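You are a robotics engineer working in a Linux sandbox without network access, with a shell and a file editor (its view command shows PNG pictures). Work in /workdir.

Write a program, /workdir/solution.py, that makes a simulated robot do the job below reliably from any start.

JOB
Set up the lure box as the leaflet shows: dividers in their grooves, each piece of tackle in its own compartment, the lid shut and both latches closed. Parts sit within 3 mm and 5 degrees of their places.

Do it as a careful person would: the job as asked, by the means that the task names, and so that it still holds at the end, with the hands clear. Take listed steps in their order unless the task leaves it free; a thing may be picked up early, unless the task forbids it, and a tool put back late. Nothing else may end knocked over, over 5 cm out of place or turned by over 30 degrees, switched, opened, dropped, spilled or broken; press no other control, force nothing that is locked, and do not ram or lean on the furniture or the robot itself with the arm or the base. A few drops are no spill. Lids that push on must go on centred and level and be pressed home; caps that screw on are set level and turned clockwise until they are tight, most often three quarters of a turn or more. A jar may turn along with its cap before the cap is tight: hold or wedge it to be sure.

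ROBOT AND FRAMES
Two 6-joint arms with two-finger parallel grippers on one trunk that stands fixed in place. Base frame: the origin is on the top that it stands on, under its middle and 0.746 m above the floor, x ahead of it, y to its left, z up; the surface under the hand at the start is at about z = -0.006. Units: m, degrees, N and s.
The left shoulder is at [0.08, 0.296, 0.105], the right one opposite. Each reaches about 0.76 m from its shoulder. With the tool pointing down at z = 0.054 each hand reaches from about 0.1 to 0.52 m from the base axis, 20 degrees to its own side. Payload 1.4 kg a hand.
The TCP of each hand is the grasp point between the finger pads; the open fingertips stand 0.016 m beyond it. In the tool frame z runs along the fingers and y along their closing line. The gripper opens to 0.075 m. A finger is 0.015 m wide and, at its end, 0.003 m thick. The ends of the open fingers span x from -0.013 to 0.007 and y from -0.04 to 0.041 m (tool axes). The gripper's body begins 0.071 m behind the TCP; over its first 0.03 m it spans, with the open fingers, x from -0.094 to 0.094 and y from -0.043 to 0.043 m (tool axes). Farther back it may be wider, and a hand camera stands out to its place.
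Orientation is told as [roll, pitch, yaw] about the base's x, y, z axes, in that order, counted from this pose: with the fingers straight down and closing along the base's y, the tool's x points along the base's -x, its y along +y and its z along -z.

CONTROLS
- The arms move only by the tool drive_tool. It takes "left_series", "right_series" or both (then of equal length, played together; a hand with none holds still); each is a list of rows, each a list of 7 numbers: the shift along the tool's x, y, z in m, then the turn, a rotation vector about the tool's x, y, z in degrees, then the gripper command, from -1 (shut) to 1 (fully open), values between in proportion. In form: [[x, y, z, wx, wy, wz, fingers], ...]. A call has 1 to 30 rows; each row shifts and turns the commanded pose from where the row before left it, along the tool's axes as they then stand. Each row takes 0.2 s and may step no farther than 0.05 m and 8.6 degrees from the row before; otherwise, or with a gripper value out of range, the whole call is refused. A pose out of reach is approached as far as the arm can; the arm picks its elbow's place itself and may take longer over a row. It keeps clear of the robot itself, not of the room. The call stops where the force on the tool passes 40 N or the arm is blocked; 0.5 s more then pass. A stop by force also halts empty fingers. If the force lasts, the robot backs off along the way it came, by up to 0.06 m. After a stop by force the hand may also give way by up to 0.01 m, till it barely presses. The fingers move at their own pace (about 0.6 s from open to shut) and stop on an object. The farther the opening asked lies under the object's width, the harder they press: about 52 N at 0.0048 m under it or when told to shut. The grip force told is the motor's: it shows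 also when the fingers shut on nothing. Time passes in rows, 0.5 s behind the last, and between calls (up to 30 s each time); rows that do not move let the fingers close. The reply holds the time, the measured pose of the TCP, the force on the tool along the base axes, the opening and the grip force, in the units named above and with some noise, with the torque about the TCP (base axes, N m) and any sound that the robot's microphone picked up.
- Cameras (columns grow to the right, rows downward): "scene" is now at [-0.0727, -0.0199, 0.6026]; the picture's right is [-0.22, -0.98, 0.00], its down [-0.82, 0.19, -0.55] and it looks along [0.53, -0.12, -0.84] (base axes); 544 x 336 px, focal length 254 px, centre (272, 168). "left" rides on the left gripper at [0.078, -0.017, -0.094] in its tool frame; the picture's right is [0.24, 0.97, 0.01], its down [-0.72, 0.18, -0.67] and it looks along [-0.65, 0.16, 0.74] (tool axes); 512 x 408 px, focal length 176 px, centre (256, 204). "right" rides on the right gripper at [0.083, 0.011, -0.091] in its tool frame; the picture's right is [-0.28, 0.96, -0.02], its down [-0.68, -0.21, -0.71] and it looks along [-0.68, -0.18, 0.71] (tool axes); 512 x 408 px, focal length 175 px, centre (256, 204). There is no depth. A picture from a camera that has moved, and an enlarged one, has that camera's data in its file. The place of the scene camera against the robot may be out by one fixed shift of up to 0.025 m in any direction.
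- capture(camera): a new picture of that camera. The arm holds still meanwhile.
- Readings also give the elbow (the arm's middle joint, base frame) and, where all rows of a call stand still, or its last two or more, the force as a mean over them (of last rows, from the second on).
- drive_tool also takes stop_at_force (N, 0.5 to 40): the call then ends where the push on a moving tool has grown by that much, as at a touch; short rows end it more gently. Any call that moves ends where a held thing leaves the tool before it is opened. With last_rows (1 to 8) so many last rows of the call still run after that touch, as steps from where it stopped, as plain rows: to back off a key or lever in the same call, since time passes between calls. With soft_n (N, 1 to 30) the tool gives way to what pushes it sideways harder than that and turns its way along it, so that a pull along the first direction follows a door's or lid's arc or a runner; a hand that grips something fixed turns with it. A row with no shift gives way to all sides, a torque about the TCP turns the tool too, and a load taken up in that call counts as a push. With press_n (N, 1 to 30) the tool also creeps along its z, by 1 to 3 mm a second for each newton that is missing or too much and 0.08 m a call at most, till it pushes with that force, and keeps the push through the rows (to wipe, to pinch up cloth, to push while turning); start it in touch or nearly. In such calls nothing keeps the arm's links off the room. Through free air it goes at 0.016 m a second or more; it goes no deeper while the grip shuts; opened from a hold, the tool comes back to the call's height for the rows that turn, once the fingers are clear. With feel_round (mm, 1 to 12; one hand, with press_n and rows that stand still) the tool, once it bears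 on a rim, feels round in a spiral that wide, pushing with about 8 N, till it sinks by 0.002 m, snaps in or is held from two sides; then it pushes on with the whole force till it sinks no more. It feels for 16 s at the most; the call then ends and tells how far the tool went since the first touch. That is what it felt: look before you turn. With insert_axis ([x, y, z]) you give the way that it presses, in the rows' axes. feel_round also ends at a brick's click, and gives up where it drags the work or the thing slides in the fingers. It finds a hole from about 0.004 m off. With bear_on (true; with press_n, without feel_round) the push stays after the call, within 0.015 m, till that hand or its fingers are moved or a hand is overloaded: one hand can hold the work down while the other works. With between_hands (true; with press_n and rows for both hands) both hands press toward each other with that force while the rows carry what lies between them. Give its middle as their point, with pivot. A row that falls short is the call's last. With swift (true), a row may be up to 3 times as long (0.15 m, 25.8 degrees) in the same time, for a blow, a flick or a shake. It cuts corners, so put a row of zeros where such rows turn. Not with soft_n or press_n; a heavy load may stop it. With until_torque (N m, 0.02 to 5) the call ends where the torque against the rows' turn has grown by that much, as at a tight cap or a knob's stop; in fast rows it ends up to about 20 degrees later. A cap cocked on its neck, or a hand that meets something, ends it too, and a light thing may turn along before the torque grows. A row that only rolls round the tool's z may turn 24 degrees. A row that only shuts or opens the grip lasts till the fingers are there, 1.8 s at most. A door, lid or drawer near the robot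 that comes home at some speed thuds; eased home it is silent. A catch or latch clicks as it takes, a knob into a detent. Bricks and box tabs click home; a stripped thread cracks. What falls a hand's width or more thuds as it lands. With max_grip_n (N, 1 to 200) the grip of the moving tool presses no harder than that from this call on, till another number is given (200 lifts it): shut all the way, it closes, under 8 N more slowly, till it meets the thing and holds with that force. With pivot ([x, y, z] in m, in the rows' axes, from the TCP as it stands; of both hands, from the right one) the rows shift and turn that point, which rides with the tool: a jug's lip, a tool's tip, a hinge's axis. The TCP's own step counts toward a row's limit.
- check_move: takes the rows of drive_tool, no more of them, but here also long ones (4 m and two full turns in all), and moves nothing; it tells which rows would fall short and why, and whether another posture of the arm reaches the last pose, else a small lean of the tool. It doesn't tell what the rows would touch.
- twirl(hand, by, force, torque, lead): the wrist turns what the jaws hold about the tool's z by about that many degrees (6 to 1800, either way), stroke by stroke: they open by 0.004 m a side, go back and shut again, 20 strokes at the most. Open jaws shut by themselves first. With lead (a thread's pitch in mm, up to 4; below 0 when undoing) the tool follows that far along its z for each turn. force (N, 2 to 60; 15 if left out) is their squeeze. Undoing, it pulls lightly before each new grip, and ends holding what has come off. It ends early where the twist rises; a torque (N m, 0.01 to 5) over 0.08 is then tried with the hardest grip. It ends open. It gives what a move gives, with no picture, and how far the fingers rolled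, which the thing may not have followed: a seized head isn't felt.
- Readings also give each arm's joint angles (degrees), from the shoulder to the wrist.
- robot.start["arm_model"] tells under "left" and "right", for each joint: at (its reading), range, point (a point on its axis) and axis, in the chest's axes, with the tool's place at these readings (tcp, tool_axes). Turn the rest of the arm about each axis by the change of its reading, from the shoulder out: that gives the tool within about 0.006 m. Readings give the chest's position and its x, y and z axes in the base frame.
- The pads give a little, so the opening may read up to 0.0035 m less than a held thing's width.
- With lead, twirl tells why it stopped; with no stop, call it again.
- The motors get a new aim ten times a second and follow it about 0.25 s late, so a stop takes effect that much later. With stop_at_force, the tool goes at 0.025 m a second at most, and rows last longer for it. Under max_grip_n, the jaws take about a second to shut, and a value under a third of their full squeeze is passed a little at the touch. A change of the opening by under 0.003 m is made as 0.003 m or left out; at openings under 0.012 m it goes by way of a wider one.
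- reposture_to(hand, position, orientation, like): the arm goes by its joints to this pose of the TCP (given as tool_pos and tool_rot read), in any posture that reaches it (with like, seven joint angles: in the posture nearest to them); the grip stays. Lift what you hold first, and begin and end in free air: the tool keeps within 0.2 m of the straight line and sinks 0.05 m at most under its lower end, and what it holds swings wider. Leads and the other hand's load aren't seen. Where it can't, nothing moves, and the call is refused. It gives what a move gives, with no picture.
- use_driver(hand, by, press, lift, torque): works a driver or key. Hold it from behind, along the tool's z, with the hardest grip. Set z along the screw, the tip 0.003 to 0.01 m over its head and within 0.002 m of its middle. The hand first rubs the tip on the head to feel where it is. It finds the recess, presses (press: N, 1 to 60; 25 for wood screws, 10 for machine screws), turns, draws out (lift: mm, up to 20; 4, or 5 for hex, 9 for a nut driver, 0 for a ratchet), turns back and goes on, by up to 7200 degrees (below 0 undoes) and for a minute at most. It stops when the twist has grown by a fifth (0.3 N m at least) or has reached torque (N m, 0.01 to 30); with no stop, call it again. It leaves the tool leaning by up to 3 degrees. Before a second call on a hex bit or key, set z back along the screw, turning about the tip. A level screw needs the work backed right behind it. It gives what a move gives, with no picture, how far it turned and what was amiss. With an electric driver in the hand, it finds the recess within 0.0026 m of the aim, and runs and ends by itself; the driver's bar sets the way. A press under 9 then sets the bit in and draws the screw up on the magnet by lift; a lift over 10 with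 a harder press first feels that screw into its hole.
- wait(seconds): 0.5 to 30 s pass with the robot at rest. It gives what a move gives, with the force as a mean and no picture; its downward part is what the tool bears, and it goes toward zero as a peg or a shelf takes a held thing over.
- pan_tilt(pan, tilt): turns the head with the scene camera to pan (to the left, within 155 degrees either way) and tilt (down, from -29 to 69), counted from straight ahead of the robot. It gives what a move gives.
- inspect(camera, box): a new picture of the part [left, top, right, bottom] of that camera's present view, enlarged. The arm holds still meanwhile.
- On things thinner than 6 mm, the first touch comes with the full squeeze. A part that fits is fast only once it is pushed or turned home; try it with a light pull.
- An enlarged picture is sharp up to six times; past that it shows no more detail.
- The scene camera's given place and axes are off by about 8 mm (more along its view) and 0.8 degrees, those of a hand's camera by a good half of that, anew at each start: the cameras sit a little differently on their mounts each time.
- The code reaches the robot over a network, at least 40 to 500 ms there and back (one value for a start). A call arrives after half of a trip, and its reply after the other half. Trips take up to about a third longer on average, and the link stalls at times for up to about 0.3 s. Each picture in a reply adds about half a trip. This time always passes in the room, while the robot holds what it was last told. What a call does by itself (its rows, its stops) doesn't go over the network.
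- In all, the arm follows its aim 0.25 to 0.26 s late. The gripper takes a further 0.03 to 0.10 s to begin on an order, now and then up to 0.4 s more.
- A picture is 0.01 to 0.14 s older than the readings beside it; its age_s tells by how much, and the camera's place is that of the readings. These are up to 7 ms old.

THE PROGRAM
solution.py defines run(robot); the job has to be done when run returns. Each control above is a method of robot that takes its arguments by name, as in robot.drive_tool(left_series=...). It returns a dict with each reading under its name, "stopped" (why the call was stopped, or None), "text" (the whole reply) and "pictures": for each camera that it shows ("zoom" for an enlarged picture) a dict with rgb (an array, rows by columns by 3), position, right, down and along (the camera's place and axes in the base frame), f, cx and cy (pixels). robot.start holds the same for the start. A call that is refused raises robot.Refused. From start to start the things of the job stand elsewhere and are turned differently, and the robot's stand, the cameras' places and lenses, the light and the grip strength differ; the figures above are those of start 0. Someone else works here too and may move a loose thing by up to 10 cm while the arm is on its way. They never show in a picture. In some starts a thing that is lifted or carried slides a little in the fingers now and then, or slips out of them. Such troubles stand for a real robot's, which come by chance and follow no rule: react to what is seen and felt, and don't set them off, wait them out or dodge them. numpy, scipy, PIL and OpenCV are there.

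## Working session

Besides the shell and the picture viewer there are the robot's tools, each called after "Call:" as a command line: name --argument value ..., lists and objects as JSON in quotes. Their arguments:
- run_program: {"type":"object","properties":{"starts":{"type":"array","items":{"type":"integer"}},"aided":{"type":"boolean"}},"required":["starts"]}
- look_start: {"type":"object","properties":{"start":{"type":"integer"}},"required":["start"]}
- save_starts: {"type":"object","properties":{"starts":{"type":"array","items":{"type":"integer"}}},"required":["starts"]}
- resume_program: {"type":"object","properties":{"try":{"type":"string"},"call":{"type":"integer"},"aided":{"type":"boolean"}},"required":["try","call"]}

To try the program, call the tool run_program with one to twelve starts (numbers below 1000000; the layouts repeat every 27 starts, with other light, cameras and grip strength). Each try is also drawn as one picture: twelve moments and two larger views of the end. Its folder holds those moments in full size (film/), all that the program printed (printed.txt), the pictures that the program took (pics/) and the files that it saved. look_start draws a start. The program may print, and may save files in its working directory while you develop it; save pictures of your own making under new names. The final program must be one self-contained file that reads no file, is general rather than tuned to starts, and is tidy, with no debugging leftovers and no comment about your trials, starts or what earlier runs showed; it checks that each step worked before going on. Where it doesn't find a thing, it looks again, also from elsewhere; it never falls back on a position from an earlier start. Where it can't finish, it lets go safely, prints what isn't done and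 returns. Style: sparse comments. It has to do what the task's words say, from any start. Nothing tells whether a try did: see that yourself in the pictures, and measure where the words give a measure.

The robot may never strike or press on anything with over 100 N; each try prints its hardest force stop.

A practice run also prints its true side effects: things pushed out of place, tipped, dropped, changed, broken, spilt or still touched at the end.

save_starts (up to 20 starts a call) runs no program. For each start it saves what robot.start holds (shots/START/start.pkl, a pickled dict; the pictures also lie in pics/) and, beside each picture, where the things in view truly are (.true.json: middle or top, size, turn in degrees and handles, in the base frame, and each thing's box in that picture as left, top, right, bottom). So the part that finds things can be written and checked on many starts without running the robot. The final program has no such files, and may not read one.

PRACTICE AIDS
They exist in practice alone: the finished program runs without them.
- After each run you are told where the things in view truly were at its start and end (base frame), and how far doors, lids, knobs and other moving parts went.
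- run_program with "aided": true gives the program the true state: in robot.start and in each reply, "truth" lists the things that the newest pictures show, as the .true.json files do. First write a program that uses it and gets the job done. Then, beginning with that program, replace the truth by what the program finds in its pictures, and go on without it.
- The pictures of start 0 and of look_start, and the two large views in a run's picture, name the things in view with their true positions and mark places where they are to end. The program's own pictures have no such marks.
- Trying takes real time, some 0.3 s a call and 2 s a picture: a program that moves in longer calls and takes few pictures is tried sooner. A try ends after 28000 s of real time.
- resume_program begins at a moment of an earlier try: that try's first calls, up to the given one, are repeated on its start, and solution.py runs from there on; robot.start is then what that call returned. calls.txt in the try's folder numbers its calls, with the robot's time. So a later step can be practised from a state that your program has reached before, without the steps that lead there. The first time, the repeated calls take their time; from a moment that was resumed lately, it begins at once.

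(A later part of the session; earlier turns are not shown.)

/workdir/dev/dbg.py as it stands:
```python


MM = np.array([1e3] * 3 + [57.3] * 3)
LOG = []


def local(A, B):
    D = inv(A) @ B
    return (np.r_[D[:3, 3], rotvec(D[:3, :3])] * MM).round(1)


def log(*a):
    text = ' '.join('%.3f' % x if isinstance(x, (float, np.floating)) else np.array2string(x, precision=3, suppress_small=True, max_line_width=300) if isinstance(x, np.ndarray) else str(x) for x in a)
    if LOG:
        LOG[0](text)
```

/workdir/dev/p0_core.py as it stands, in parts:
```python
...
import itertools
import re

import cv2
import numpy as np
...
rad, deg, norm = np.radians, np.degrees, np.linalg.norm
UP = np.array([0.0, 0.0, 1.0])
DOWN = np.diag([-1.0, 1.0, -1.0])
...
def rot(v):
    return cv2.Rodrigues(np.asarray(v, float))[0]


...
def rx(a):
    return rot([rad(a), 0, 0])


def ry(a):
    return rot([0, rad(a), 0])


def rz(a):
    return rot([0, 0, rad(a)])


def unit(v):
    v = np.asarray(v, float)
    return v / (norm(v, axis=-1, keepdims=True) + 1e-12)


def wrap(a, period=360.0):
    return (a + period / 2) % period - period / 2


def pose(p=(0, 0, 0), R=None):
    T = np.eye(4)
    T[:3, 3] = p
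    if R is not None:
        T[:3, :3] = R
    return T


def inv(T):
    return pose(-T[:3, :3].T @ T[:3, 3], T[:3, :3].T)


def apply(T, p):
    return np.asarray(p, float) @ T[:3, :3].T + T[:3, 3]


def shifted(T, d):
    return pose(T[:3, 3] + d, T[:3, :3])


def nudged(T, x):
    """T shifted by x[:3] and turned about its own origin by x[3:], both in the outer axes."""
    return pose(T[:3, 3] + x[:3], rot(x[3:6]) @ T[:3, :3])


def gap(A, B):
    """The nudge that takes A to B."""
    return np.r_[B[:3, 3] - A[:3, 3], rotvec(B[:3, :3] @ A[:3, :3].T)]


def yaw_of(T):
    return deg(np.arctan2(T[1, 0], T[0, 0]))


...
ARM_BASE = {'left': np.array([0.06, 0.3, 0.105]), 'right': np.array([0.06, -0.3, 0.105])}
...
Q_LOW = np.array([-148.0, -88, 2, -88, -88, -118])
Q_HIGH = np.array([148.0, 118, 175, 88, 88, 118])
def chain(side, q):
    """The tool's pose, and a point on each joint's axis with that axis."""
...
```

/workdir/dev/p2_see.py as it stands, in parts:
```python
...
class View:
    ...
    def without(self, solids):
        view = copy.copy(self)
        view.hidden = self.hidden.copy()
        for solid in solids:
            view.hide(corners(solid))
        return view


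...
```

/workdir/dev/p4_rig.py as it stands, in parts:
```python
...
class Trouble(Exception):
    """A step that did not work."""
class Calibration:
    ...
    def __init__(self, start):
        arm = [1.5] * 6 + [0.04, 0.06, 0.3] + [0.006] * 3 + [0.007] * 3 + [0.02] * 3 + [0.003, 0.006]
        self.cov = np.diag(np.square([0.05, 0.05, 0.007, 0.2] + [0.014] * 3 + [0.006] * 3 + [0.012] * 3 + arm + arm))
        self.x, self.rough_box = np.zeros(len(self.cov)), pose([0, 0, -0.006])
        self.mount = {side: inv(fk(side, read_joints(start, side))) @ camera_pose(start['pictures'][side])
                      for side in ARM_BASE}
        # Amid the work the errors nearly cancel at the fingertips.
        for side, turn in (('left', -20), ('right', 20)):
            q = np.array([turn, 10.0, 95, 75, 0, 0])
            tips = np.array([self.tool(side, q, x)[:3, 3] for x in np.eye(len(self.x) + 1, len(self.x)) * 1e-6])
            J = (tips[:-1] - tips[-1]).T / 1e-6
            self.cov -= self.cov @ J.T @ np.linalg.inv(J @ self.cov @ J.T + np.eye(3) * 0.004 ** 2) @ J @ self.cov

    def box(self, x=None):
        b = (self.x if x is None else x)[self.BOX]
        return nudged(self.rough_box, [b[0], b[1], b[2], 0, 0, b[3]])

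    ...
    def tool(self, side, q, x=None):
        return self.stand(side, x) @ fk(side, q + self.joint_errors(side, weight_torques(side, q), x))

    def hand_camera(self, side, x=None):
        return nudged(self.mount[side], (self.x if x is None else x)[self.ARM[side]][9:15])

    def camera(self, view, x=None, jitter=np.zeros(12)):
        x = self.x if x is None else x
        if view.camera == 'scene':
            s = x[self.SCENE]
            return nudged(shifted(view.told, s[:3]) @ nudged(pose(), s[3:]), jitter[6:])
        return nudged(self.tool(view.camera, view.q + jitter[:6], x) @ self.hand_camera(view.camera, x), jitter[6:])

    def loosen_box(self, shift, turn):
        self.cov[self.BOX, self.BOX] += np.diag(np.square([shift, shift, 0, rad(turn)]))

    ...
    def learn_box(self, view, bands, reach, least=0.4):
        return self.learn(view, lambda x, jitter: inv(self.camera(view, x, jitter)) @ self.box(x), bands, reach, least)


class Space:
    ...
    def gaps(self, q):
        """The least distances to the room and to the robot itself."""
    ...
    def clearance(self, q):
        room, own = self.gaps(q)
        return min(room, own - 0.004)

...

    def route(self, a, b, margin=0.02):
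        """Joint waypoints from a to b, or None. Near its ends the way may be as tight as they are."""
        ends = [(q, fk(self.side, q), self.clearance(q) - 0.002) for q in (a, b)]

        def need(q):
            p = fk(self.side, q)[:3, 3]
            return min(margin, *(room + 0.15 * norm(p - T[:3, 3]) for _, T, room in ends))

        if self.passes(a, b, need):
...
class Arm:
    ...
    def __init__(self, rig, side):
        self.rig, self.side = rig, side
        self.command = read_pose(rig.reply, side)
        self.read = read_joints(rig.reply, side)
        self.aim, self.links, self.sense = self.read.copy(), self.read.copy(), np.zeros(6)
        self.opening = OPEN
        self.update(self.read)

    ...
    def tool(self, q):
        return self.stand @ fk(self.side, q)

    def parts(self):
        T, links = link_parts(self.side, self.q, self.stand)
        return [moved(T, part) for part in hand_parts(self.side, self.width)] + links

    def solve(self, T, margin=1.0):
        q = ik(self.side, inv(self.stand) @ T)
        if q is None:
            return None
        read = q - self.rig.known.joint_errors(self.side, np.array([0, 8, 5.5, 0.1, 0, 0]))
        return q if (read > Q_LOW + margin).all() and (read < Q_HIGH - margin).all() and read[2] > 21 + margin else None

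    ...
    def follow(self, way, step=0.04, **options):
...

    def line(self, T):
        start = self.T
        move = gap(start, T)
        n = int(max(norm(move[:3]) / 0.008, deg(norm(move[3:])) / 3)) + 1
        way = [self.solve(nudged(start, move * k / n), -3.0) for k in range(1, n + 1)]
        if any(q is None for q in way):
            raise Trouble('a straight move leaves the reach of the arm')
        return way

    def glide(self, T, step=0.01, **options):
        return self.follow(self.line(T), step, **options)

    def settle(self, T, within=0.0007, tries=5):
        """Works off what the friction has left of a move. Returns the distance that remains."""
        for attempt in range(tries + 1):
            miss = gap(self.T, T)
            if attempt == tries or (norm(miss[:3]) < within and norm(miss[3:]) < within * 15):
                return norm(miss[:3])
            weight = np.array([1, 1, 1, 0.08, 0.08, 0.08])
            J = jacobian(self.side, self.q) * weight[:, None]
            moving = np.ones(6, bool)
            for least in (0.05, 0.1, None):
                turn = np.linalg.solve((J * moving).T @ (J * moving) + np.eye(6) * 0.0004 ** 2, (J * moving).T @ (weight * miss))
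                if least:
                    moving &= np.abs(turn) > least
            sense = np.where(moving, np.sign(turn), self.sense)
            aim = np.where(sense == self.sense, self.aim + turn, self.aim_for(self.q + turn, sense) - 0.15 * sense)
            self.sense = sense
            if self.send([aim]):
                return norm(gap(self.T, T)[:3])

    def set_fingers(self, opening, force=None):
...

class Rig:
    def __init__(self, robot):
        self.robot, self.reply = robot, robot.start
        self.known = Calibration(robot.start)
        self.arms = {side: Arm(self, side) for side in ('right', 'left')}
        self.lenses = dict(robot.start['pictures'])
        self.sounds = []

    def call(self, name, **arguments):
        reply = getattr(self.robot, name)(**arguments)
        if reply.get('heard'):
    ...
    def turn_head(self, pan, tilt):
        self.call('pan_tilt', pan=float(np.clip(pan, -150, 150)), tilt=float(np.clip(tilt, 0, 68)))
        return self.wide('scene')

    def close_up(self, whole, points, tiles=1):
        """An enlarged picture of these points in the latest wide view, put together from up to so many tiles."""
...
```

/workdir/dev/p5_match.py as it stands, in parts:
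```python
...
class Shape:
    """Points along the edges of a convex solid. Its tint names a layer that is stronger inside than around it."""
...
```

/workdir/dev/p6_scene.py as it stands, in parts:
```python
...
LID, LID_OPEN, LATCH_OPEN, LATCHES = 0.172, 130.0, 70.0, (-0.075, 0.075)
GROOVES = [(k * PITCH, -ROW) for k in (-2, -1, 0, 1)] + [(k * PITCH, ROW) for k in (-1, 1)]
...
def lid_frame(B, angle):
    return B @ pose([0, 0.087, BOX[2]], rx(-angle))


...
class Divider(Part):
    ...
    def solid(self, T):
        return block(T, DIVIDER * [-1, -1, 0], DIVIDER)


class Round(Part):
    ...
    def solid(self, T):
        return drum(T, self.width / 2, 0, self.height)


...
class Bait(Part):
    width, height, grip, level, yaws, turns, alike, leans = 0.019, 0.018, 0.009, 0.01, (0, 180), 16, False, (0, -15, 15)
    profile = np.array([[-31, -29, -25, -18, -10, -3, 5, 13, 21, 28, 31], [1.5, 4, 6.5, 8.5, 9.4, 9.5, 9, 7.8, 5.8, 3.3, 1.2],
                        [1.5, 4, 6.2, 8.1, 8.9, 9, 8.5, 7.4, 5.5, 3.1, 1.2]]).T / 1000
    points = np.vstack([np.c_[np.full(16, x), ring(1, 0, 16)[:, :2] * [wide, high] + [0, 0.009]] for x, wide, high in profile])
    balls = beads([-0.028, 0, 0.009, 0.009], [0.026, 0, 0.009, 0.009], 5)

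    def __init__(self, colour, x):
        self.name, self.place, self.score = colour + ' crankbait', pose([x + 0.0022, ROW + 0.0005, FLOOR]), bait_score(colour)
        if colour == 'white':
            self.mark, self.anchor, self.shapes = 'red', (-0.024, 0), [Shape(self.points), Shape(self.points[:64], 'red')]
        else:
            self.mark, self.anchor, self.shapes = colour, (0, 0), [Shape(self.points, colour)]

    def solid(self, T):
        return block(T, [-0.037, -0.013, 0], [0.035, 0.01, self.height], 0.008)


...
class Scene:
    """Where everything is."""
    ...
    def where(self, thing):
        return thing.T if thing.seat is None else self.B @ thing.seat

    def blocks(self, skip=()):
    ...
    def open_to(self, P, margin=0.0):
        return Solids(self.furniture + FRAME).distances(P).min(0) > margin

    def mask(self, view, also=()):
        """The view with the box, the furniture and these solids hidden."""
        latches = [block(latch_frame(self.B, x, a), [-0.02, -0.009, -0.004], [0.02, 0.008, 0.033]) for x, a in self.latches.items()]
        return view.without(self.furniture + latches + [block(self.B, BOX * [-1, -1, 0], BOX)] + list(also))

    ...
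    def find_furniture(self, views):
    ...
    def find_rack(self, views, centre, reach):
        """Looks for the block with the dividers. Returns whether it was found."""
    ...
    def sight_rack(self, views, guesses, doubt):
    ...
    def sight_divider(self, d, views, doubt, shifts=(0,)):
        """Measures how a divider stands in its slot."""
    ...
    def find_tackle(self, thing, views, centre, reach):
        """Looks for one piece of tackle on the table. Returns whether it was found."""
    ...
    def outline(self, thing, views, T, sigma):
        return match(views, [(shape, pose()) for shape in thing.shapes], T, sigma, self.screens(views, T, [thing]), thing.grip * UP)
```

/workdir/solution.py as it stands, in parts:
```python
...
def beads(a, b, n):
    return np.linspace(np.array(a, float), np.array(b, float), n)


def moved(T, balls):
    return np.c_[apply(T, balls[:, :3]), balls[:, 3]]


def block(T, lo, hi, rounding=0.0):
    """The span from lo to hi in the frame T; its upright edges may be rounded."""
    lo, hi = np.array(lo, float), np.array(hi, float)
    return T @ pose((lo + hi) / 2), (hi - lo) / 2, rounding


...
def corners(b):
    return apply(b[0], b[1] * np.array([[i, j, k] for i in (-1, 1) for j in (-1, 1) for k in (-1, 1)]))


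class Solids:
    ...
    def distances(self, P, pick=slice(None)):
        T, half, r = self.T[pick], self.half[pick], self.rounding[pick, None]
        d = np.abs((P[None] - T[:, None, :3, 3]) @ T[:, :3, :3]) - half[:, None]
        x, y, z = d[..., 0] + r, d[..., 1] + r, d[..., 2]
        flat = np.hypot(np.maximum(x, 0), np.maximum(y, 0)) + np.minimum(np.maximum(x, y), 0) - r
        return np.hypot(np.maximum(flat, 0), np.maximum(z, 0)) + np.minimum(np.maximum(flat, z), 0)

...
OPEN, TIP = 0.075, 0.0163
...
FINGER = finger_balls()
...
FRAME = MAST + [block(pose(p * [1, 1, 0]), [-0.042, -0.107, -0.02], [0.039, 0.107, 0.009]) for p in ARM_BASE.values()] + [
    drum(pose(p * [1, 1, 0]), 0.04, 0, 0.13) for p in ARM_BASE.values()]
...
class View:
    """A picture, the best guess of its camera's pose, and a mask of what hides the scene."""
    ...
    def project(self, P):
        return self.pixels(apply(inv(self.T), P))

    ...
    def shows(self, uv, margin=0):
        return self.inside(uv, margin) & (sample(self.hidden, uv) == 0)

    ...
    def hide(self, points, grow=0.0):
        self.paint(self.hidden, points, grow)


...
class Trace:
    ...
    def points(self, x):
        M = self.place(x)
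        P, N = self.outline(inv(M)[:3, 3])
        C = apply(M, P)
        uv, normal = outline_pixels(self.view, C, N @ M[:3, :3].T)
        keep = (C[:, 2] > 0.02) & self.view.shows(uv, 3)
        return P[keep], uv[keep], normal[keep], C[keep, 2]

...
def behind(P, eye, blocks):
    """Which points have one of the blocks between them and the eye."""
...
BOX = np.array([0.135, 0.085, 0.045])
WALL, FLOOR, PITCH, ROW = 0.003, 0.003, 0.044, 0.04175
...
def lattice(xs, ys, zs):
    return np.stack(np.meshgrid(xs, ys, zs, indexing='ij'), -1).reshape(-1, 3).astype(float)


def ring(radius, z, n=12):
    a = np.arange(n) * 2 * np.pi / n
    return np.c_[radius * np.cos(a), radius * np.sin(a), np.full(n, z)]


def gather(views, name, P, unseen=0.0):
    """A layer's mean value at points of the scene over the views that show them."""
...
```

View /tmp/a.png

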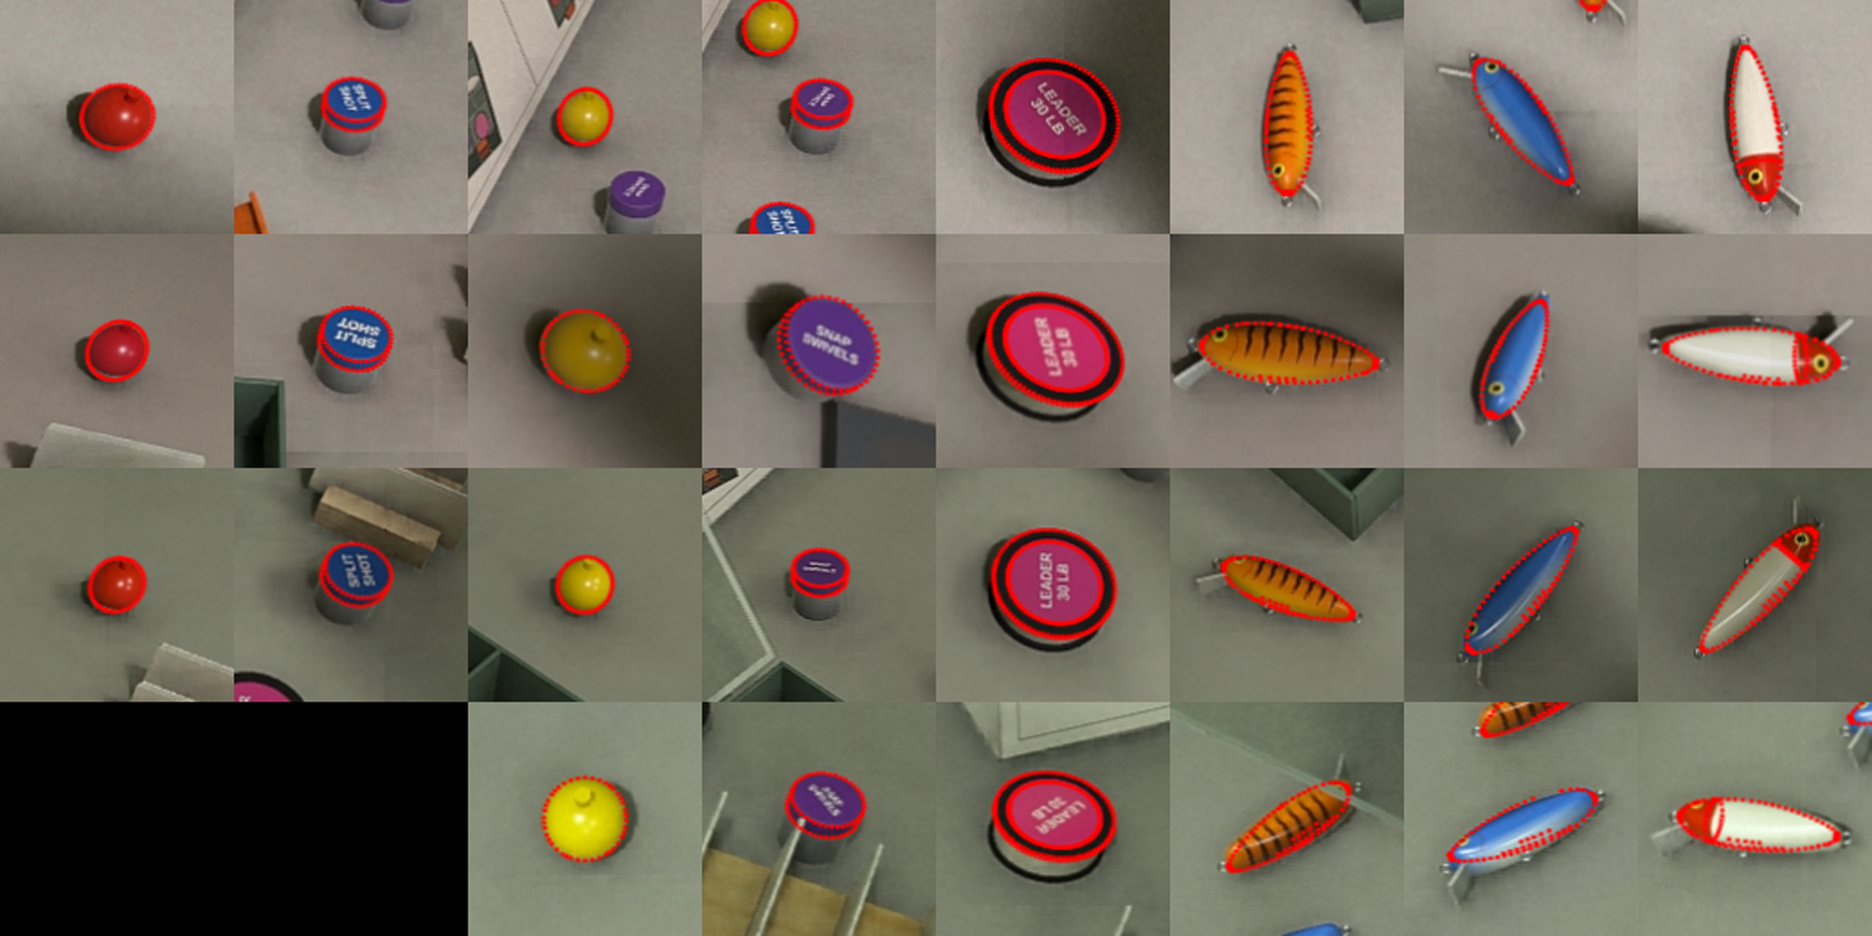

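```bash
cd /workdir; cp dev/p7_job.py dev/old_p7.py; python3 - <<'E'
p='/workdir/dev/p6_scene.py'; s=open(p).read()
s=s.replace("np.full(16, x), ring(1, 0, 16)","np.full(20, x), ring(1, 0, 20)").replace("self.points[:64]","self.points[:80]")
s=s.replace("    balls = beads([-0.028, 0, 0.009","    lip = Shape(corners(block(pose([-0.0265, -0.0055, 0.009], rz(220)), [0, -0.0006, -0.0055], [0.0125, 0.0006, 0.0055])))\n    balls = beads([-0.028, 0, 0.009")
s=s.replace("Shape(self.points[:80], 'red')]","Shape(self.points[:80], 'red'), self.lip]").replace("[Shape(self.points, colour)]","[Shape(self.points, colour), self.lip]")
s+='''
    def refresh(self, view, but=None):
        """Notes the tackle that has been moved, as far as this view tells."""
        for thing in self.tackle:
            if thing is not but and thing.T is not None:
                score = thing.score(lambda name, points, unseen=0.0: gather([view], name, apply(thing.T, points)[None], unseen))
                if score[0] < 0.4:
                    self.find_tackle(thing, [view], thing.T[:3, 3], 0.13)

    def free_spots(self, view):
        """Bare places on the table, each with its distance to the nearest thing."""
        P = lattice(np.arange(0.1, 0.6, 0.02), np.arange(-0.6, 0.4, 0.02), [self.z])
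        patch = np.vstack([ring(0.02, 0, 6), ring(0.04, 0), ring(0.06, 0, 24)])
        bare = gather([self.mask(view)], 'plain', P[:, None] + patch).min(1) > 0.3
        room = Solids(self.blocks() + FRAME + [block(self.B, BOX * [-1, -1, 0], BOX + [0, 0.11, 0])]).distances(P).min(0)
        return P[bare & (room > 0.055)], room[bare & (room > 0.055)]
'''
open(p,'w').write(s)
p='/workdir/dev/p0_core.py'; s=open(p).read()
s=s.replace("import re\n","import re\nfrom collections import namedtuple\n"); open(p,'w').write(s)
E
cat > dev/p7_plan.py <<'E'


# ---------------------------------------------------------------- choosing grasps

PAD = np.array([-0.001, 0.0, TIP - 0.005])
TILTS = (0, -8, -15, -22, -30, -36, -42, -47, 10, 20, 30, 40)
Hold = namedtuple('Hold', 'merit arm tilt lean yaw out')


def grasp(thing, T, hold):
    """The tool's pose for a hold on the thing at T."""
    R = rz(hold.yaw) @ rx(hold.lean) @ DOWN @ ry(hold.tilt)
    low = ((FINGER[:, :3] - PAD) @ (R[2] * [1, 0, 1]) - FINGER[:, 3]).min() - abs(R[2, 1]) * (thing.width + thing.slack) / 2
    return T @ pose(max(thing.grip, 0.0025 - low) * UP - R @ PAD, R)


def rated(thing, T, hold, space, boxed):
    """The hold with its merit (about the clearance in mm) and its way out, or None where it is impossible."""
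    G, best = grasp(thing, T, hold), None
    q = hold.arm.solve(G, 2)
    room, own = (-1, -1) if q is None else space.gaps(q)
    if min(room, own) < -0.001:
        return None
    ways = [0.05 * UP] if boxed else [0.035 * UP] + [0.03 * unit(UP - 2 * G[:3, 2]) + 0.005 * UP] * (not isinstance(thing, Divider))
    for out in ways:
        above = hold.arm.solve(shifted(G, out), 2)
        if above is not None:
            least, own_least = np.minimum((room, own), space.gaps(above))
            limit = min(np.minimum(np.array([q, above]) - Q_LOW - [0, 0, 19, 0, 0, 0], Q_HIGH - [q, above]).min(), 10)
            merit = (1000 * min(3 * least + 0.004 if boxed else least, 0.012, own_least / 2, 0.0015 * limit) +
                     0.2 * limit - 0.03 * abs(hold.tilt) - 0.15 * abs(hold.lean))
            if min(least, own_least) > -0.001 and (best is None or merit > best.merit + 0.5):
                best = hold._replace(merit=merit, out=out)
    return best


def grip_space(scene, thing, arm, boxed):
    return scene.space(arm, min(OPEN, thing.width + (0.006 if boxed else thing.slack)), skip=[thing], dip=0.02, alone=True)


def holds(scene, thing, T, boxed, styles=None):
    """All holds on the thing at T, best first. A style is (arm, tilt, lean)."""
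    arms = scene.rig.arms.values()
    spaces = {arm: grip_space(scene, thing, arm, boxed) for arm in arms}
    found = [rated(thing, T, Hold(0, *style, yaw, None), spaces[style[0]], boxed)
             for style in styles or itertools.product(arms, TILTS, thing.leans) for yaw in thing.yaws]
    return sorted(filter(None, found), key=lambda hold: -hold.merit)


def pairs(thing, firsts, lasts):
    """(merit, first, last) for the holds at two places that are one and the same in the hand, best first."""
    def kind(hold):
        return hold[1:4 if thing.alike else 5]

    best = {kind(hold): hold for hold in reversed(lasts)}
    found = [(a, best[kind(a)]) for a in firsts if kind(a) in best]
    return sorted([(min(a.merit, b.merit) + 0.1 * (a.merit + b.merit) - 3 * (not a.arm.calibrated), a, b) for a, b in found],
                  key=lambda leg: -leg[0])


def stopover(scene, thing, firsts, lasts, view):
    """A place on the table where the thing can be taken anew: (merit, the legs that lead there, its pose)."""
    styles = [list(dict.fromkeys(hold[1:4] for hold in found))[:n] for found, n in ((firsts, 4), (lasts, 3))]
    P, room = scene.free_spots(view)
    cost = -np.minimum(room, 0.11)
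    for arm, tilt, _ in (styles[0][0], styles[1][0]):
        cost += 0.5 * np.abs(norm(P[:, :2] - ARM_BASE[arm.side][:2], axis=1) - 0.33 + 0.002 * tilt)
    best = (-np.inf, [], None)
    for p in P[np.argsort(cost)][:60:3]:
        for yaw in [0] if thing.alike else range(0, 360, 30):
            S = pose(p, rz(yaw))
            there = pairs(thing, firsts, holds(scene, thing, S, False, styles[0]))
            onward = there and pairs(thing, holds(scene, thing, S, False, styles[1]), lasts)
            if onward:
                merits = there[0][0], onward[0][0]
                best = max(best, (0.8 * min(merits) + 0.2 * max(merits), there, S), key=lambda found: found[0])
        if best[0] > min(firsts[0].merit, lasts[0].merit):
            break
    return best


def best_sweep(scene, sweeps, width, skip):
    """Of sweeps, each (cost, tool poses), the one that an arm follows best, as (arm, its index)."""
    best = (-np.inf, None, None)
    for arm in scene.rig.arms.values():
        space = scene.space(arm, width, skip=skip, dip=0.02, alone=True)
        for k, (cost, poses) in enumerate(sweeps):
            merit = 22 - cost - 6 * (not arm.calibrated)
            way = [arm.solve(T, 3) for T in poses] if merit > best[0] else [None]
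            if all(q is not None for q in way):
                room, own = np.min([space.gaps(q) for q in way], axis=0)
                limit = np.minimum(np.array(way) - Q_LOW - [0, 0, 19, 0, 0, 0], Q_HIGH - way).min()
                merit += 1000 * min(room, own / 2, 0.002 * limit, 0.02) + 0.1 * min(limit, 20) - 22
                if min(room, own) > 0 and merit > best[0]:
                    best = merit, arm, k
    if best[1] is None:
        raise Trouble('no arm reaches that far')
    return best[1:]
E
rm dev/p7_job.py
cat > dev/p8_job.py <<'E'


# ---------------------------------------------------------------- the job

class Job:
    def __init__(self, robot):
        self.rig = Rig(robot)
        self.scene, self.known, self.arms = Scene(self.rig), self.rig.known, self.rig.arms
        self.parked = {'right': np.array([-125.0, 0, 65, 75, 0, 0]), 'left': np.array([self.arms['left'].q[0], -15, 70, 70, 0, 0])}
        self.overview = None

    # moving about

    def go(self, arm, goal, load=None, skip=()):
        """Moves through free air to a tool pose or to joint angles."""
        q = goal if np.ndim(goal) == 1 else arm.solve(goal, -1)
        way = None if q is None else self.scene.space(arm, max(arm.width, arm.opening), load, skip).route(arm.q, q)
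        if way is None:
            raise Trouble('there is no free way for the %s arm' % arm.side)
        stopped = arm.follow(way[1:], 0.04 if load is None else 0.03, rest=3)
        log('go', arm.side, q.round(), len(way), stopped, (q - arm.q).round(1))
        if stopped:
            raise Trouble('the %s arm was stopped: %s' % (arm.side, stopped))

    def raise_arms(self):
        for arm in self.arms.values():
            T, turn = arm.T, rz(arm.q[0])
            lifts = [arm.solve(pose(T[:3, 3] + 0.05 * UP, turn @ ry(-a) @ turn.T @ T[:3, :3])) for a in (0, 10, 20, 30)]
            arm.follow([q for q in lifts if q is not None][:1] + [np.r_[arm.q[0], -15, 70, 70, 0, 0], self.parked[arm.side]])

    def park(self, but=None):
        for arm in self.arms.values():
            if arm is not but and np.abs(arm.q - self.parked[arm.side]).max() > 5:
                self.go(arm, self.parked[arm.side])

    def use(self, arm):
        self.park(but=arm)
        if not arm.calibrated:
            self.calibrate(arm)

    # looking about

    def face(self, point, turn=0.0, tilt=58.0):
        return self.rig.turn_head(deg(np.arctan2(point[1], point[0] + 0.16)) + turn, tilt)

    def box_outline(self, scale=1.1):
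        return corners(block(self.scene.B, -scale * BOX * [1, 1, 0], scale * BOX))

    def find_box(self):
        scene, views = self.scene, []
        for pan in (-15, -55, 25, -95, 65):
            views.append(self.rig.turn_head(pan, 52))
            rough = scene.find_box(views)
            if rough is not None:
                view = self.face(rough[:3, 3])
                again = scene.find_box([view])
                self.known.reset_box(rough if again is None else again)
                if self.known.learn_box(self.rig.close_up(view, self.box_outline(1.2)), box_bands, 0.015, 0.3) > 0.3:
                    return view
        raise Trouble('the lure box is not to be seen')

    def survey(self):
        scene, views = self.scene, [self.find_box()]
        self.overview = self.rig.close_up(views[0], ring(0.5, 0) + scene.B[:3, 3], 9)
        views[0].T = self.known.camera(views[0])
        views += [self.face(scene.B[:3, 3], 45, 55), self.face(scene.B[:3, 3], 0, 35)]
        if not scene.find_furniture(views):
            scene.find_furniture(views + [self.face(scene.B[:3, 3], -35, 40)])
        self.face(scene.B[:3, 3])
        self.calibrate(self.arms['right'])
        self.overview.T = self.known.camera(self.overview)
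        self.locate(scene.tackle + ['rack'], [self.overview])

    def viewpoints(self, arm, points, count):
        """Joint settings from which the hand's camera sees these points."""
        rng, space, mount = np.random.default_rng(0), self.scene.space(arm, OPEN), self.known.hand_camera(arm.side)
        view, middle, found = View(self.rig.lenses[arm.side], arm.T @ mount), points.mean(0), []
        for part in arm.parts()[:6]:
            view.hide(part)
        screens = [block(lid_frame(self.scene.B, max(self.scene.lid, 90)), [-BOX[0], -LID, 0], [BOX[0], 0, 0.004])] + FRAME
        for _ in range(6000):
            eye = middle + rng.uniform([-0.27, -0.27, 0.14], [0.27, 0.27, 0.3])
            R = rot(rng.normal(size=3) * [0.45, 0.45, 0]) @ rz(rng.uniform(0, 360)) @ DOWN
            view.T = pose(eye, R @ mount[:3, :3])
            if R[2, 2] < -0.55 and view.shows(view.project(points), 5).mean() > 0.85:
                q = arm.solve(view.T @ inv(mount), 5)
                if q is not None and not behind(middle[None], eye, screens)[0] and space.clearance(q) > 0.035:
                    found.append(q)
                    if len(found) == count:
                        break
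        return found

    def calibrate(self, arm):
        """Looks at the box from many sides, which tells the errors of the arm's joints and of its camera."""
        options, done = self.viewpoints(arm, self.box_outline(), 60), []
        for _ in range(min(14, len(options))):
            spread = [min([norm((q - d) * [1, 1.5, 1.5, 1, 1, 0.4]) for d in done] or [-norm(q - arm.q)]) for q in options]
            q = options.pop(int(np.argmax(spread)))
            try:
                self.go(arm, q)
            except Trouble:
                continue
            view = self.rig.close_up(self.rig.wide(arm.side), self.box_outline(1.1 if done else 1.35))
            quality = self.known.learn_box(view, box_bands, (0.025, 0.015, 0.012, 0.008)[min(len(done), 3)])
            log('cal', quality)
            if quality > 0.4:
                done.append(q)
            if len(done) == 8:
                break
        if len(done) < 4:
            raise Trouble('the %s hand gets no good view of the box' % arm.side)
        arm.calibrated = True

    def look_around(self, centre):
        """Views of the table from the head, then from a hand for what the head has not seen, beginning near centre."""
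        yield self.rig.close_up(self.face(centre), ring(0.17, 0) + centre, 2)
        self.park()
        P = lattice(np.arange(-0.05, 0.8, 0.04), np.arange(-0.8, 0.45, 0.04), [self.scene.z + 0.015])
        P = P[self.scene.open_to(P, 0.015) & (norm(P - ARM_BASE['right'], axis=1) < 0.8)]
        for turn in (-45, 40, 0):
            view = self.rig.close_up(self.face(self.scene.B[:3, 3], turn, 60), P, 4)
            yield view
            P = P[~view.shows(view.project(P[:, None] + ring(0.03, 0, 6))).all(1)] if turn else P
        for _ in range(5):
            target = P[np.argmin(norm(P - centre, axis=1))] if len(P) else centre
            for arm in self.arms.values():
                options = self.viewpoints(arm, ring(0.1, 0) + target, 12)
                if options:
                    self.use(arm)
                    self.go(arm, min(options, key=lambda q: norm((arm.tool(q) @ self.known.mount[arm.side])[:2, 3] - target[:2])))
                    view = self.rig.close_up(self.rig.wide(arm.side), ring(0.25, 0) + target, 4)
                    yield view
                    P = P[~view.shows(view.project(P[:, None] + ring(0.02, 0, 6))).all(1)]
                    break
            P = P[norm(P - target, axis=1) > 0.05]

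    def locate(self, things, views=()):
        """Finds pieces of tackle, or the 'rack', anywhere on the table."""
        scene, missing = self.scene, list(things)
        last = scene.rack if missing == ['rack'] else missing[0].T
        for view in itertools.chain(views, self.look_around((scene.B if last is None else last)[:3, 3])):
            missing = [t for t in missing if not (scene.find_rack([view], scene.B[:3, 3], 0.65) if t == 'rack' else
                                                  scene.find_tackle(t, [view], scene.B[:3, 3], 0.8))]
            if not missing:
                break
        self.face(scene.B[:3, 3])
        return not missing

    def sight_box(self, view, hidden=()):
        """Follows the box, which slides easily."""
        seen = view.without(hidden)
        for shift, turn, reach in ((0.001, 0.4, 0.004), (0.006, 2.5, 0.015)):
            self.known.loosen_box(shift, turn)
            before = self.scene.B
            quality = self.known.learn_box(seen, box_bands, reach)
            log('box', view.camera, quality, local(before, self.scene.B))
            if quality > 0.4:
                view.T = seen.T
                return True
        return False

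    # taking and placing

    def take(self, thing, hold):
        """Closes the fingers on the thing."""
        scene, arm, boxed = self.scene, hold.arm, thing.seat is not None
        self.use(arm)
        arm.opening = opening = min(OPEN, thing.width + (0.007 if boxed else thing.slack))
        self.go(arm, shifted(grasp(thing, scene.where(thing), hold), hold.out))
        before = scene.where(thing)
        self.sight(thing, arm)
        T = scene.where(thing)
        again = rated(thing, T, hold, grip_space(scene, thing, arm, boxed), boxed)
        log('take', thing.name, hold.merit, arm.side, hold[2:5], again and again.merit, 'moved', local(before, T), check(self, thing, T))
        if again is None or again.merit < min(hold.merit - 2, 6) or norm(gap(before, T) * [1, 1, 1, 0, 0, 0.05]) > 0.015:
            raise Trouble('the %s is not where it was' % thing.name)
        G = grasp(thing, T, hold)
        stopped = arm.glide(shifted(G, 0.85 * hold.out), G, step=0.008)
        miss = np.inf if stopped else arm.settle(G, 0.001, 2)
        if miss < 0.004:
            arm.set_fingers(0, thing.squeeze)
        log('gripped', stopped, miss, arm.width * 1000, self.rig.reply[arm.side + '_wrist_force'])
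        if not arm.has(thing):
            arm.set_fingers(opening)
            arm.glide(shifted(G, hold.out))
            raise Trouble('the fingers missed the %s' % thing.name)

    def sight(self, thing, arm):
        """Measures a thing below the hand."""
        scene, T, wide = self.scene, self.scene.where(thing), self.rig.wide(arm.side)
        if thing.seat is not None:
            if not self.sight_seat(thing, wide):
                self.recover(thing, T)
                raise Trouble('the %s is not where it was' % thing.name)
            return
        scene.refresh(wide, but=thing)
        near = self.rig.close_up(wide, moved(T, thing.balls + [0, 0, 0, 0.02]))
        if isinstance(thing, Divider):
            if not (scene.sight_divider(thing, [near], 0.002) or scene.sight_rack([wide], [scene.rack], 0.008)):
                self.locate(['rack'], [wide])
                raise Trouble('the dividers are not where they were')
            return
        T, quality = scene.outline(thing, [near], T, [0.003, 0.003, 0.0005, 0, 0, 0.06 * (not thing.alike)])
        log('sight', quality)
        if quality > 0.35 and thing.alike:
            thing.T = T
        elif not (scene.find_tackle(thing, [near], T[:3, 3], 0.04) or scene.find_tackle(thing, [wide], T[:3, 3], 0.15)):
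            self.locate([thing])
            raise Trouble('the %s is not where it was' % thing.name)

    def lift(self, thing, hold):
        G = grasp(thing, self.scene.where(thing), hold)
        thing.T = thing.seat = thing.slot = None
        hold.arm.glide(shifted(G, hold.out))
        self.keep(thing, hold.arm)

    def keep(self, thing, arm):
        """Makes sure that the thing is still in the hand."""
        if not arm.has(thing):
            log('LOST', thing.name, arm.width, self.rig.reply['text'][-300:])
            self.recover(thing, pose(arm.T[:3, 3] * [1, 1, 0] + self.scene.z * UP))
            raise Trouble('the %s slipped from the fingers' % thing.name)

    def recover(self, thing, T):
        thing.T, thing.seat = T, None
        if isinstance(thing, Divider) or not self.locate([thing]):
            thing.T = None

    def bring(self, thing, hold, T):
        """Carries the held thing to just above the pose T."""
        try:
            self.go(hold.arm, shifted(grasp(thing, T, hold), hold.out), moved(inv(grasp(thing, pose(), hold)), thing.balls))
        finally:
            self.keep(thing, hold.arm)

    def sight_held(self, thing, arm, held):
        """Measures the box, and the thing that is held above it. Returns that thing's pose in the tool."""
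        near, load = moved(arm.T @ held, thing.balls + [0, 0, 0, 0.015]), [thing.solid(arm.T @ held)]
        wide = self.rig.wide(arm.side)
        if not self.sight_box(wide, load):
            self.find_box()
            return None
        views = [self.rig.close_up(wide, near), self.rig.close_up(self.rig.wide('scene'), np.vstack([near[:, :3], self.box_outline()]), 2)]
        if not self.sight_box(views[1], load):
            views.pop()
        if isinstance(thing, Divider):
            sigma = [0.0006, 0.003, 0.002, 0.03, 0.012, 0.01]
        else:
            sigma = [0.0025, 0.0025, 0.002] + ([0, 0, 0] if thing.alike else [0, 0.05, 0.05])
        T, quality = self.scene.outline(thing, views, arm.T @ held, sigma)
        log('held', quality, local(arm.T @ held, T), check(self, thing, T))
        return inv(arm.T) @ T if quality > 0.25 else held

    def sight_seat(self, thing, wide):
        """Measures a thing in the box."""
        scene = self.scene
        self.sight_box(wide)
        near = self.rig.close_up(wide, moved(scene.where(thing), thing.balls + [0, 0, 0, 0.015]))
        if isinstance(thing, Divider):
            sigma = [0.001, 0.0005, 0.002, 0.01, 0.01, 0.02]
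        else:
            sigma = [0.003, 0.004, 0, 0, 0, 0.08 * (not thing.alike)]
        T, quality = scene.outline(thing, [near], scene.where(thing), sigma)
        log('seat', thing.name, quality, local(scene.B @ thing.place, T), check(self, thing, T))
        if quality > 0.25:
            thing.seat = inv(scene.B) @ T
            miss = gap(thing.place, thing.seat)
            thing.done = norm(miss[:3]) < 0.0018 and norm(miss[3:]) < rad(3)
        return quality > 0.25

    def let_go(self, thing, hold):
        arm = hold.arm
        arm.set_fingers(thing.width + 0.007)
        arm.glide(shifted(arm.T, 0.8 * hold.out), rest=2)

    def set_down(self, thing, hold, T):
        self.bring(thing, hold, T)
        hold.arm.glide(shifted(grasp(thing, T, hold), -0.0005 * UP), step=0.005)
        self.let_go(thing, hold)
        thing.T = T

    def set_in(self, thing, hold):
        """Lowers the held thing into its place in the box and checks how it sits."""
        scene, arm, held = self.scene, hold.arm, inv(grasp(thing, pose(), hold))
        for nudge in ([0, 0], [0, 0], [0, 0.0015], [0, -0.0015], [0.0012, 0], [-0.0012, 0], [0, 0.003], [0, -0.003]):
            if norm(gap(arm.T, shifted(grasp(thing, scene.B @ thing.place, hold), hold.out))[:3]) > 0.012:
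                self.bring(thing, hold, scene.B @ thing.place)
            seen = self.sight_held(thing, arm, held)
            if seen is None:
                continue
            held = seen
            P = scene.B @ pose([*nudge, 0]) @ thing.place @ inv(held)
            log('hover', arm.settle(shifted(P, 0.045 * UP), 0.0006))
            for height, step in ((0.032, 0.004), (0.012, 0.006), (0.003, 0.004)):
                stopped = arm.glide(shifted(P, height * UP), step=step)
                log('down', height, stopped, gap(P, arm.T)[:3] @ scene.B[:3, :3] * 1000, self.rig.reply[arm.side + '_wrist_force'])
                if stopped or gap(P, arm.T)[2] > height + 0.004:
                    break
            else:
                if isinstance(thing, Divider):
                    arm.glide(shifted(P, -0.005 * UP), step=0.004)
                    log('home', gap(P, arm.T)[:3] @ scene.B[:3, :3] * 1000, self.rig.reply[arm.side + '_wrist_force'])
                else:
                    arm.settle(shifted(P, 0.003 * UP), 0.0006, 3)
                arm.glide(P, step=0.003)
                log('set', gap(P, arm.T)[:3] @ scene.B[:3, :3] * 1000)
                self.let_go(thing, hold)
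                thing.seat = thing.place
                if not self.sight_seat(thing, self.rig.wide(arm.side)):
                    self.recover(thing, scene.where(thing))
                return
            arm.glide(shifted(P, hold.out), rest=2)
            self.keep(thing, arm)
        raise Trouble('the %s does not go into its place' % thing.name)

    # the steps

    def fit_divider(self, groove):
        scene, place = self.scene, pose([*groove, FLOOR])
        if scene.rack is None and not self.locate(['rack']):
            raise Trouble('the dividers are not to be seen')
        lasts = holds(scene, Divider(0), scene.B @ place, True)
        legs = [(*leg, d) for d in scene.racked for leg in pairs(d, holds(scene, d, d.T, False), lasts)[:1]]
        if not legs:
            raise Trouble('no divider is within reach')
        _, first, last, d = max(legs, key=lambda leg: leg[0])
        self.take(d, first)
        d.place = place
        self.lift(d, first)
        self.set_in(d, last)
        return True

    def stow(self, thing):
        scene = self.scene
        if scene.where(thing) is None and not self.locate([thing]):
            raise Trouble('the %s is not to be seen' % thing.name)
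        firsts = holds(scene, thing, scene.where(thing), thing.seat is not None)
        lasts = holds(scene, thing, scene.B @ thing.place, True)
        legs, stop = pairs(thing, firsts, lasts), None
        log('plan', thing.name, [h.merit for h in firsts[:1] + lasts[:1]], [leg[0] for leg in legs[:1]])
        if firsts and lasts and thing.seat is None and (not legs or legs[0][0] < 5):
            merit, there, S = stopover(scene, thing, firsts, lasts, self.overview)
            log('stopover', merit, S is not None and S[:3, 3])
            if not legs or merit > legs[0][0] + 2.5:
                legs, stop = there, S
        if not legs:
            raise Trouble('the %s is out of reach' % thing.name)
        _, first, last = legs[0]
        self.take(thing, first)
        self.lift(thing, first)
        if stop is None:
            self.set_in(thing, last)
        else:
            self.set_down(thing, last, stop)
        return thing.done

    def persist(self, step, *arguments, tries=7):
        """Repeats a step till it reports success."""
        trouble = Trouble('it did not come right in %d tries' % tries)
        for _ in range(tries):
            try:
                if step(*arguments):
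                    return
            except Trouble as error:
                log('TROUBLE', error)
                trouble = error
        raise trouble
E
python3 - <<'E'
p='/workdir/dev/p4_rig.py'; s=open(p).read()
s=s.replace('''    def loosen_box''','''    def reset_box(self, T):
        """Starts afresh from a rough pose; the table's height is kept."""
        free = [0, 1, 3]
        self.rough_box = pose([*T[:2, 3], self.rough_box[2, 3]], T[:3, :3])
        self.x[free], self.cov[free], self.cov[:, free] = 0, 0, 0
        self.loosen_box(0.05, 12)

    def loosen_box''').replace("np.square([0.05, 0.05, 0.007, 0.2]","np.square([0, 0, 0.007, 0]")
s=s.replace("        self.opening = OPEN\n","        self.opening, self.calibrated = OPEN, False\n").replace("margin=0.02):","margin=0.028):")
a=s.index("    def line(self, T)"); b=s.index("    def settle")
s=s[:a]+'''    def glide(self, *poses, step=0.01, **options):
        """Moves along straight lines through these poses, as far as they are in reach."""
        way = []
        for A, B in zip((self.T,) + poses, poses):
            move = gap(A, B)
            n = int(max(norm(move[:3]) / 0.008, deg(norm(move[3:])) / 3)) + 1
            way += [self.solve(nudged(A, move * k / n), -3.0) for k in range(1, n + 1)]
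        return self.follow(list(itertools.takewhile(lambda q: q is not None, way)), step, **options)

'''+s[b:]
s=s.replace('''

class Rig:''','''
    def has(self, thing):
        return self.opening == 0 and max(0.0006, 0.7 * thing.width - 0.002) < self.width < 1.2 * thing.width + 0.002


class Rig:''')
open(p,'w').write(s)
E
cat >> dev/dbg.py <<'E'


def true_pose(t):
    return pose([*t['centre'][:2], t['foot_top_z'][0]], rz(t['yaw']))


def check(job, thing, T):
    """estimate minus truth, in the box's axes"""
    TT = getattr(job.rig.robot, 'seen_truth', None)
    if not isinstance(TT, dict) or 'box' not in TT:
        return ''
    word = thing.name.split()[-1]
    Bt = true_pose(TT['box']) @ pose([0, 0.002, 0])
    B = job.scene.B
    c = apply(T, [0, 0, getattr(thing, 'height', 0.039) / 2])
    e = [(((c - B[:3, 3]) - (t['centre'] - Bt[:3, 3])) @ B[:3, :3] * 1e3, t) for t in TT['now'] if t['name'].endswith(word)]
    if not e:
        return 'truth: none'
    e, t = min(e, key=lambda a: norm(a[0]))
    return 'est-truth %s yaw %.1f tilt %s' % (e.round(1), wrap(yaw_of(T) - t['yaw'], 180 if thing.alike else 360) if word in ('divider', 'crankbait') else 0, t.get('tilt'))
E
cat > dev/logwrap.py <<'E'


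class Logged:
    def __init__(self, robot):
        import pickle
        self._r, self.start, self.Refused, self.n = robot, robot.start, robot.Refused, 0
        self._f = open('log.pkl', 'wb'); self._p = pickle; self.seen_truth = {}; self.t = 0
        self._put('start', {}, robot.start)
        out = open('out.txt', 'w')
        LOG[:] = [lambda text: (out.write('%d %.0f %s\n' % (self.n, self.t, text)), out.flush())]

    def _put(self, name, kw, r):
        d = dict(r)
        self.t = d.get('time_s', self.t)
        if d.get('truth') and d.get('pictures'):
            self.seen_truth['now'] = (d['truth'] if name == 'capture' and self.moved else d['truth'] + self.seen_truth.get('now', []))
            self.moved = False
            for t in d['truth']:
                if t['name'] == 'lure box': self.seen_truth['box'] = t
        if name == 'drive_tool': self.moved = True
        if d.get('heard'): log('HEARD', d['heard'])
        if d.get('stopped'): log('STOPPED', d['stopped'])
        d['pictures'] = {k: {a: b for a, b in v.items() if a != 'rgb'} for k, v in r.get('pictures', {}).items()}
        self._p.dump((self.n, name, kw, d), self._f); self._f.flush()

    def note(self, name, **kw):
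        self._p.dump((self.n, 'note:' + name, kw, {}), self._f); self._f.flush()

    def __getattr__(self, name):
        def call(**kw):
            self.n += 1
            r = getattr(self._r, name)(**kw)
            self._put(name, kw, r)
            return r
        return call
E
cat > dev/r10.py <<'E'


def run(robot):
    robot = Logged(robot) if not hasattr(robot,'L') else robot; job=Job(robot); sc=job.scene; JOB.append(job)
    try:
        job.raise_arms(); job.survey()
        for step,args in [(job.fit_divider,g) for g in GROOVES]+[(job.stow,t) for t in sc.tackle]:
            try: job.persist(step,args,tries=4)
            except Trouble as e:
                log('FAILED',e)
                if any(a.opening==0 and a.width>0.0006 for a in job.arms.values()): break
        job.park(); job.rig.close_up(job.face(sc.B[:3,3]),job.box_outline())
    except Exception:
        import traceback; log(traceback.format_exc())
    job.rig.turn_head(120,0); job.rig.wide('right')
JOB=[]
E
cat > dev/mk.sh <<'E'
#!/bin/sh
cd /workdir; cat dev/p[0-9]_*.py dev/dbg.py dev/logwrap.py dev/$1.py > solution.py; python3 -m pyflakes solution.py 2>/dev/null; python3 -c "import solution"
E
chmod +x dev/mk.sh; dev/mk.sh r10; python3 -m pyflakes --version
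```

```text
python3.13: No module named pyflakes
```

Call:
run_program --starts '[114,119]' --aided true

```text
start 114: the program ran to its end; ended at 1005 s after 662 calls; force stops 0; side effects: none; picture: runs/024_start114/film.png
truly, at the start (base frame, m): lure box middle [0.347, -0.108, 0.018], turned -54.0 degrees; divider middle [0.31, -0.347, 0.021], turned -42.0 degrees; divider middle [0.342, -0.362, 0.021], turned -43.0 degrees; divider middle [0.369, -0.384, 0.021], turned -42.0 degrees; divider middle [0.386, -0.415, 0.021], turned -42.0 degrees; divider middle [0.412, -0.438, 0.021], turned -42.0 degrees; divider middle [0.437, -0.461, 0.021], turned -42.0 degrees; split shot tub middle [0.268, -0.313, 0.009], turned -9.0 degrees; round bobber middle [0.491, -0.284, 0.012], turned -109.0 degrees; swivel tub middle [0.584, -0.21, 0.009], turned -110.0 degrees; leader spool middle [0.203, -0.239, 0.004], turned -19.0 degrees; small crankbait middle [0.181, -0.008, 0.004], turned -124.0 degrees; small crankbait middle [0.11, 0.08, 0.004], turned -49.0 degrees; small crankbait middle [0.161, 0.169, 0.004], turned 133.0 degrees; right lure box latch middle [0.307, -0.228, 0.023], turned to 70.0 degrees (shut 0.0, open 70.0); divider block middle [0.373, -0.403, 0.004], turned -42.0 degrees
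truly, at the end (base frame, m): lure box middle [0.345, -0.109, 0.018], turned -54.0 degrees; divider middle [0.355, -0.047, 0.019], turned -54.0 degrees; divider middle [0.339, -0.167, 0.019], turned -54.0 degrees; divider middle [0.406, -0.118, 0.019], turned -54.0 degrees; divider middle [0.262, -0.059, 0.019], turned -54.0 degrees; divider middle [0.313, -0.131, 0.019], turned 126.0 degrees; divider middle [0.287, -0.095, 0.019], turned -54.0 degrees; round bobber middle [0.248, -0.043, 0.016], turned -17.0 degrees; split shot tub middle [0.273, -0.077, 0.013], turned -97.0 degrees; round bobber middle [0.3, -0.115, 0.016], turned 18.0 degrees; swivel tub middle [0.562, -0.127, 0.009], turned -111.0 degrees; leader spool middle [0.365, -0.203, 0.008], turned -57.0 degrees; small crankbait middle [0.327, -0.012, 0.008], turned -54.0 degrees; small crankbait middle [0.379, -0.083, 0.008], turned -54.0 degrees; small crankbait middle [0.432, -0.154, 0.008], turned -52.0 degrees; lure box lid middle [0.464, -0.023, 0.106], turned to 130.0 degrees (shut 0.0, open 130.0)
truly, parts that move: right lure box latch turns from 0 (shut) to 70 (open) degrees: 70 at the start, 70 to 70 on the way, 70 at the end; lure box lid turns from 0 (shut) to 130 (open) degrees: 130 at the start, 130 to 130 on the way, 130 at the end; left lure box latch turns from 0 (shut) to 70 (open) degrees: 70 at the start, 70 to 70 on the way, 70 at the end

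start 119: the program ran to its end; ended at 794 s after 615 calls; force stops 0; side effects: none; picture: runs/024_start119/film.png
truly, at the start (base frame, m): lure box middle [0.436, -0.202, 0.018], turned -4.0 degrees; divider middle [0.316, -0.39, 0.021], turned -133.0 degrees; divider middle [0.293, -0.415, 0.021], turned -133.0 degrees; divider middle [0.27, -0.44, 0.021], turned -133.0 degrees; divider middle [0.246, -0.464, 0.021], turned -133.0 degrees; divider middle [0.223, -0.489, 0.021], turned -133.0 degrees; divider middle [0.2, -0.514, 0.021], turned -133.0 degrees; round bobber middle [0.192, -0.647, 0.013], turned -99.0 degrees; split shot tub middle [0.129, -0.4, 0.01], turned 152.0 degrees; round bobber middle [0.195, -0.082, 0.013], turned 99.0 degrees; swivel tub middle [0.339, -0.47, 0.01], turned -171.0 degrees; leader spool middle [0.427, -0.427, 0.005], turned 111.0 degrees; small crankbait middle [0.39, -0.025, 0.005], turned 112.0 degrees; small crankbait middle [0.318, 0.001, 0.005], turned -76.0 degrees; small crankbait middle [0.278, 0.074, 0.005], turned -115.0 degrees; lead weight middle [0.388, 0.344, 0.007], turned -108.0 degrees
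truly, at the end (base frame, m): lure box middle [0.435, -0.203, 0.018], turned -4.0 degrees; divider middle [0.476, -0.244, 0.019], turned 176.0 degrees; divider middle [0.394, -0.155, 0.019], turned 176.0 degrees; divider middle [0.389, -0.239, 0.019], turned -4.0 degrees; divider middle [0.482, -0.162, 0.019], turned 176.0 degrees; divider middle [0.432, -0.241, 0.019], turned -4.0 degrees; divider middle [0.344, -0.236, 0.019], turned -4.0 degrees; round bobber middle [0.324, -0.231, 0.016], turned -84.0 degrees; split shot tub middle [0.364, -0.236, 0.014], turned 148.0 degrees; round bobber middle [0.408, -0.239, 0.017], turned 96.0 degrees; swivel tub middle [0.452, -0.244, 0.014], turned -174.0 degrees; leader spool middle [0.519, -0.248, 0.009], turned 17.0 degrees; small crankbait middle [0.39, -0.025, 0.005], turned 112.0 degrees; small crankbait middle [0.157, -0.007, 0.005], turned 146.0 degrees; small crankbait middle [0.522, -0.165, 0.009], turned -4.0 degrees; pine post middle [-0.404, -0.583, 0.013], turned 166.0 degrees
truly, parts that move: left lure box latch turns from 0 (shut) to 70 (open) degrees: 70 at the start, 70 to 70 on the way, 70 at the end; right lure box latch turns from 0 (shut) to 70 (open) degrees: 70 at the start, 70 to 70 on the way, 70 at the end; lure box lid turns from 0 (shut) to 130 (open) degrees: 130 at the start, 130 to 130 on the way, 130 at the end
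```

```bash
cd /workdir; grep -v ' go \| cal \|   divider\| found ' runs/024_start114/out.txt | cut -c1-190 | head -150
```

```text
grep: runs/024_start114/out.txt: No such file or directory
```

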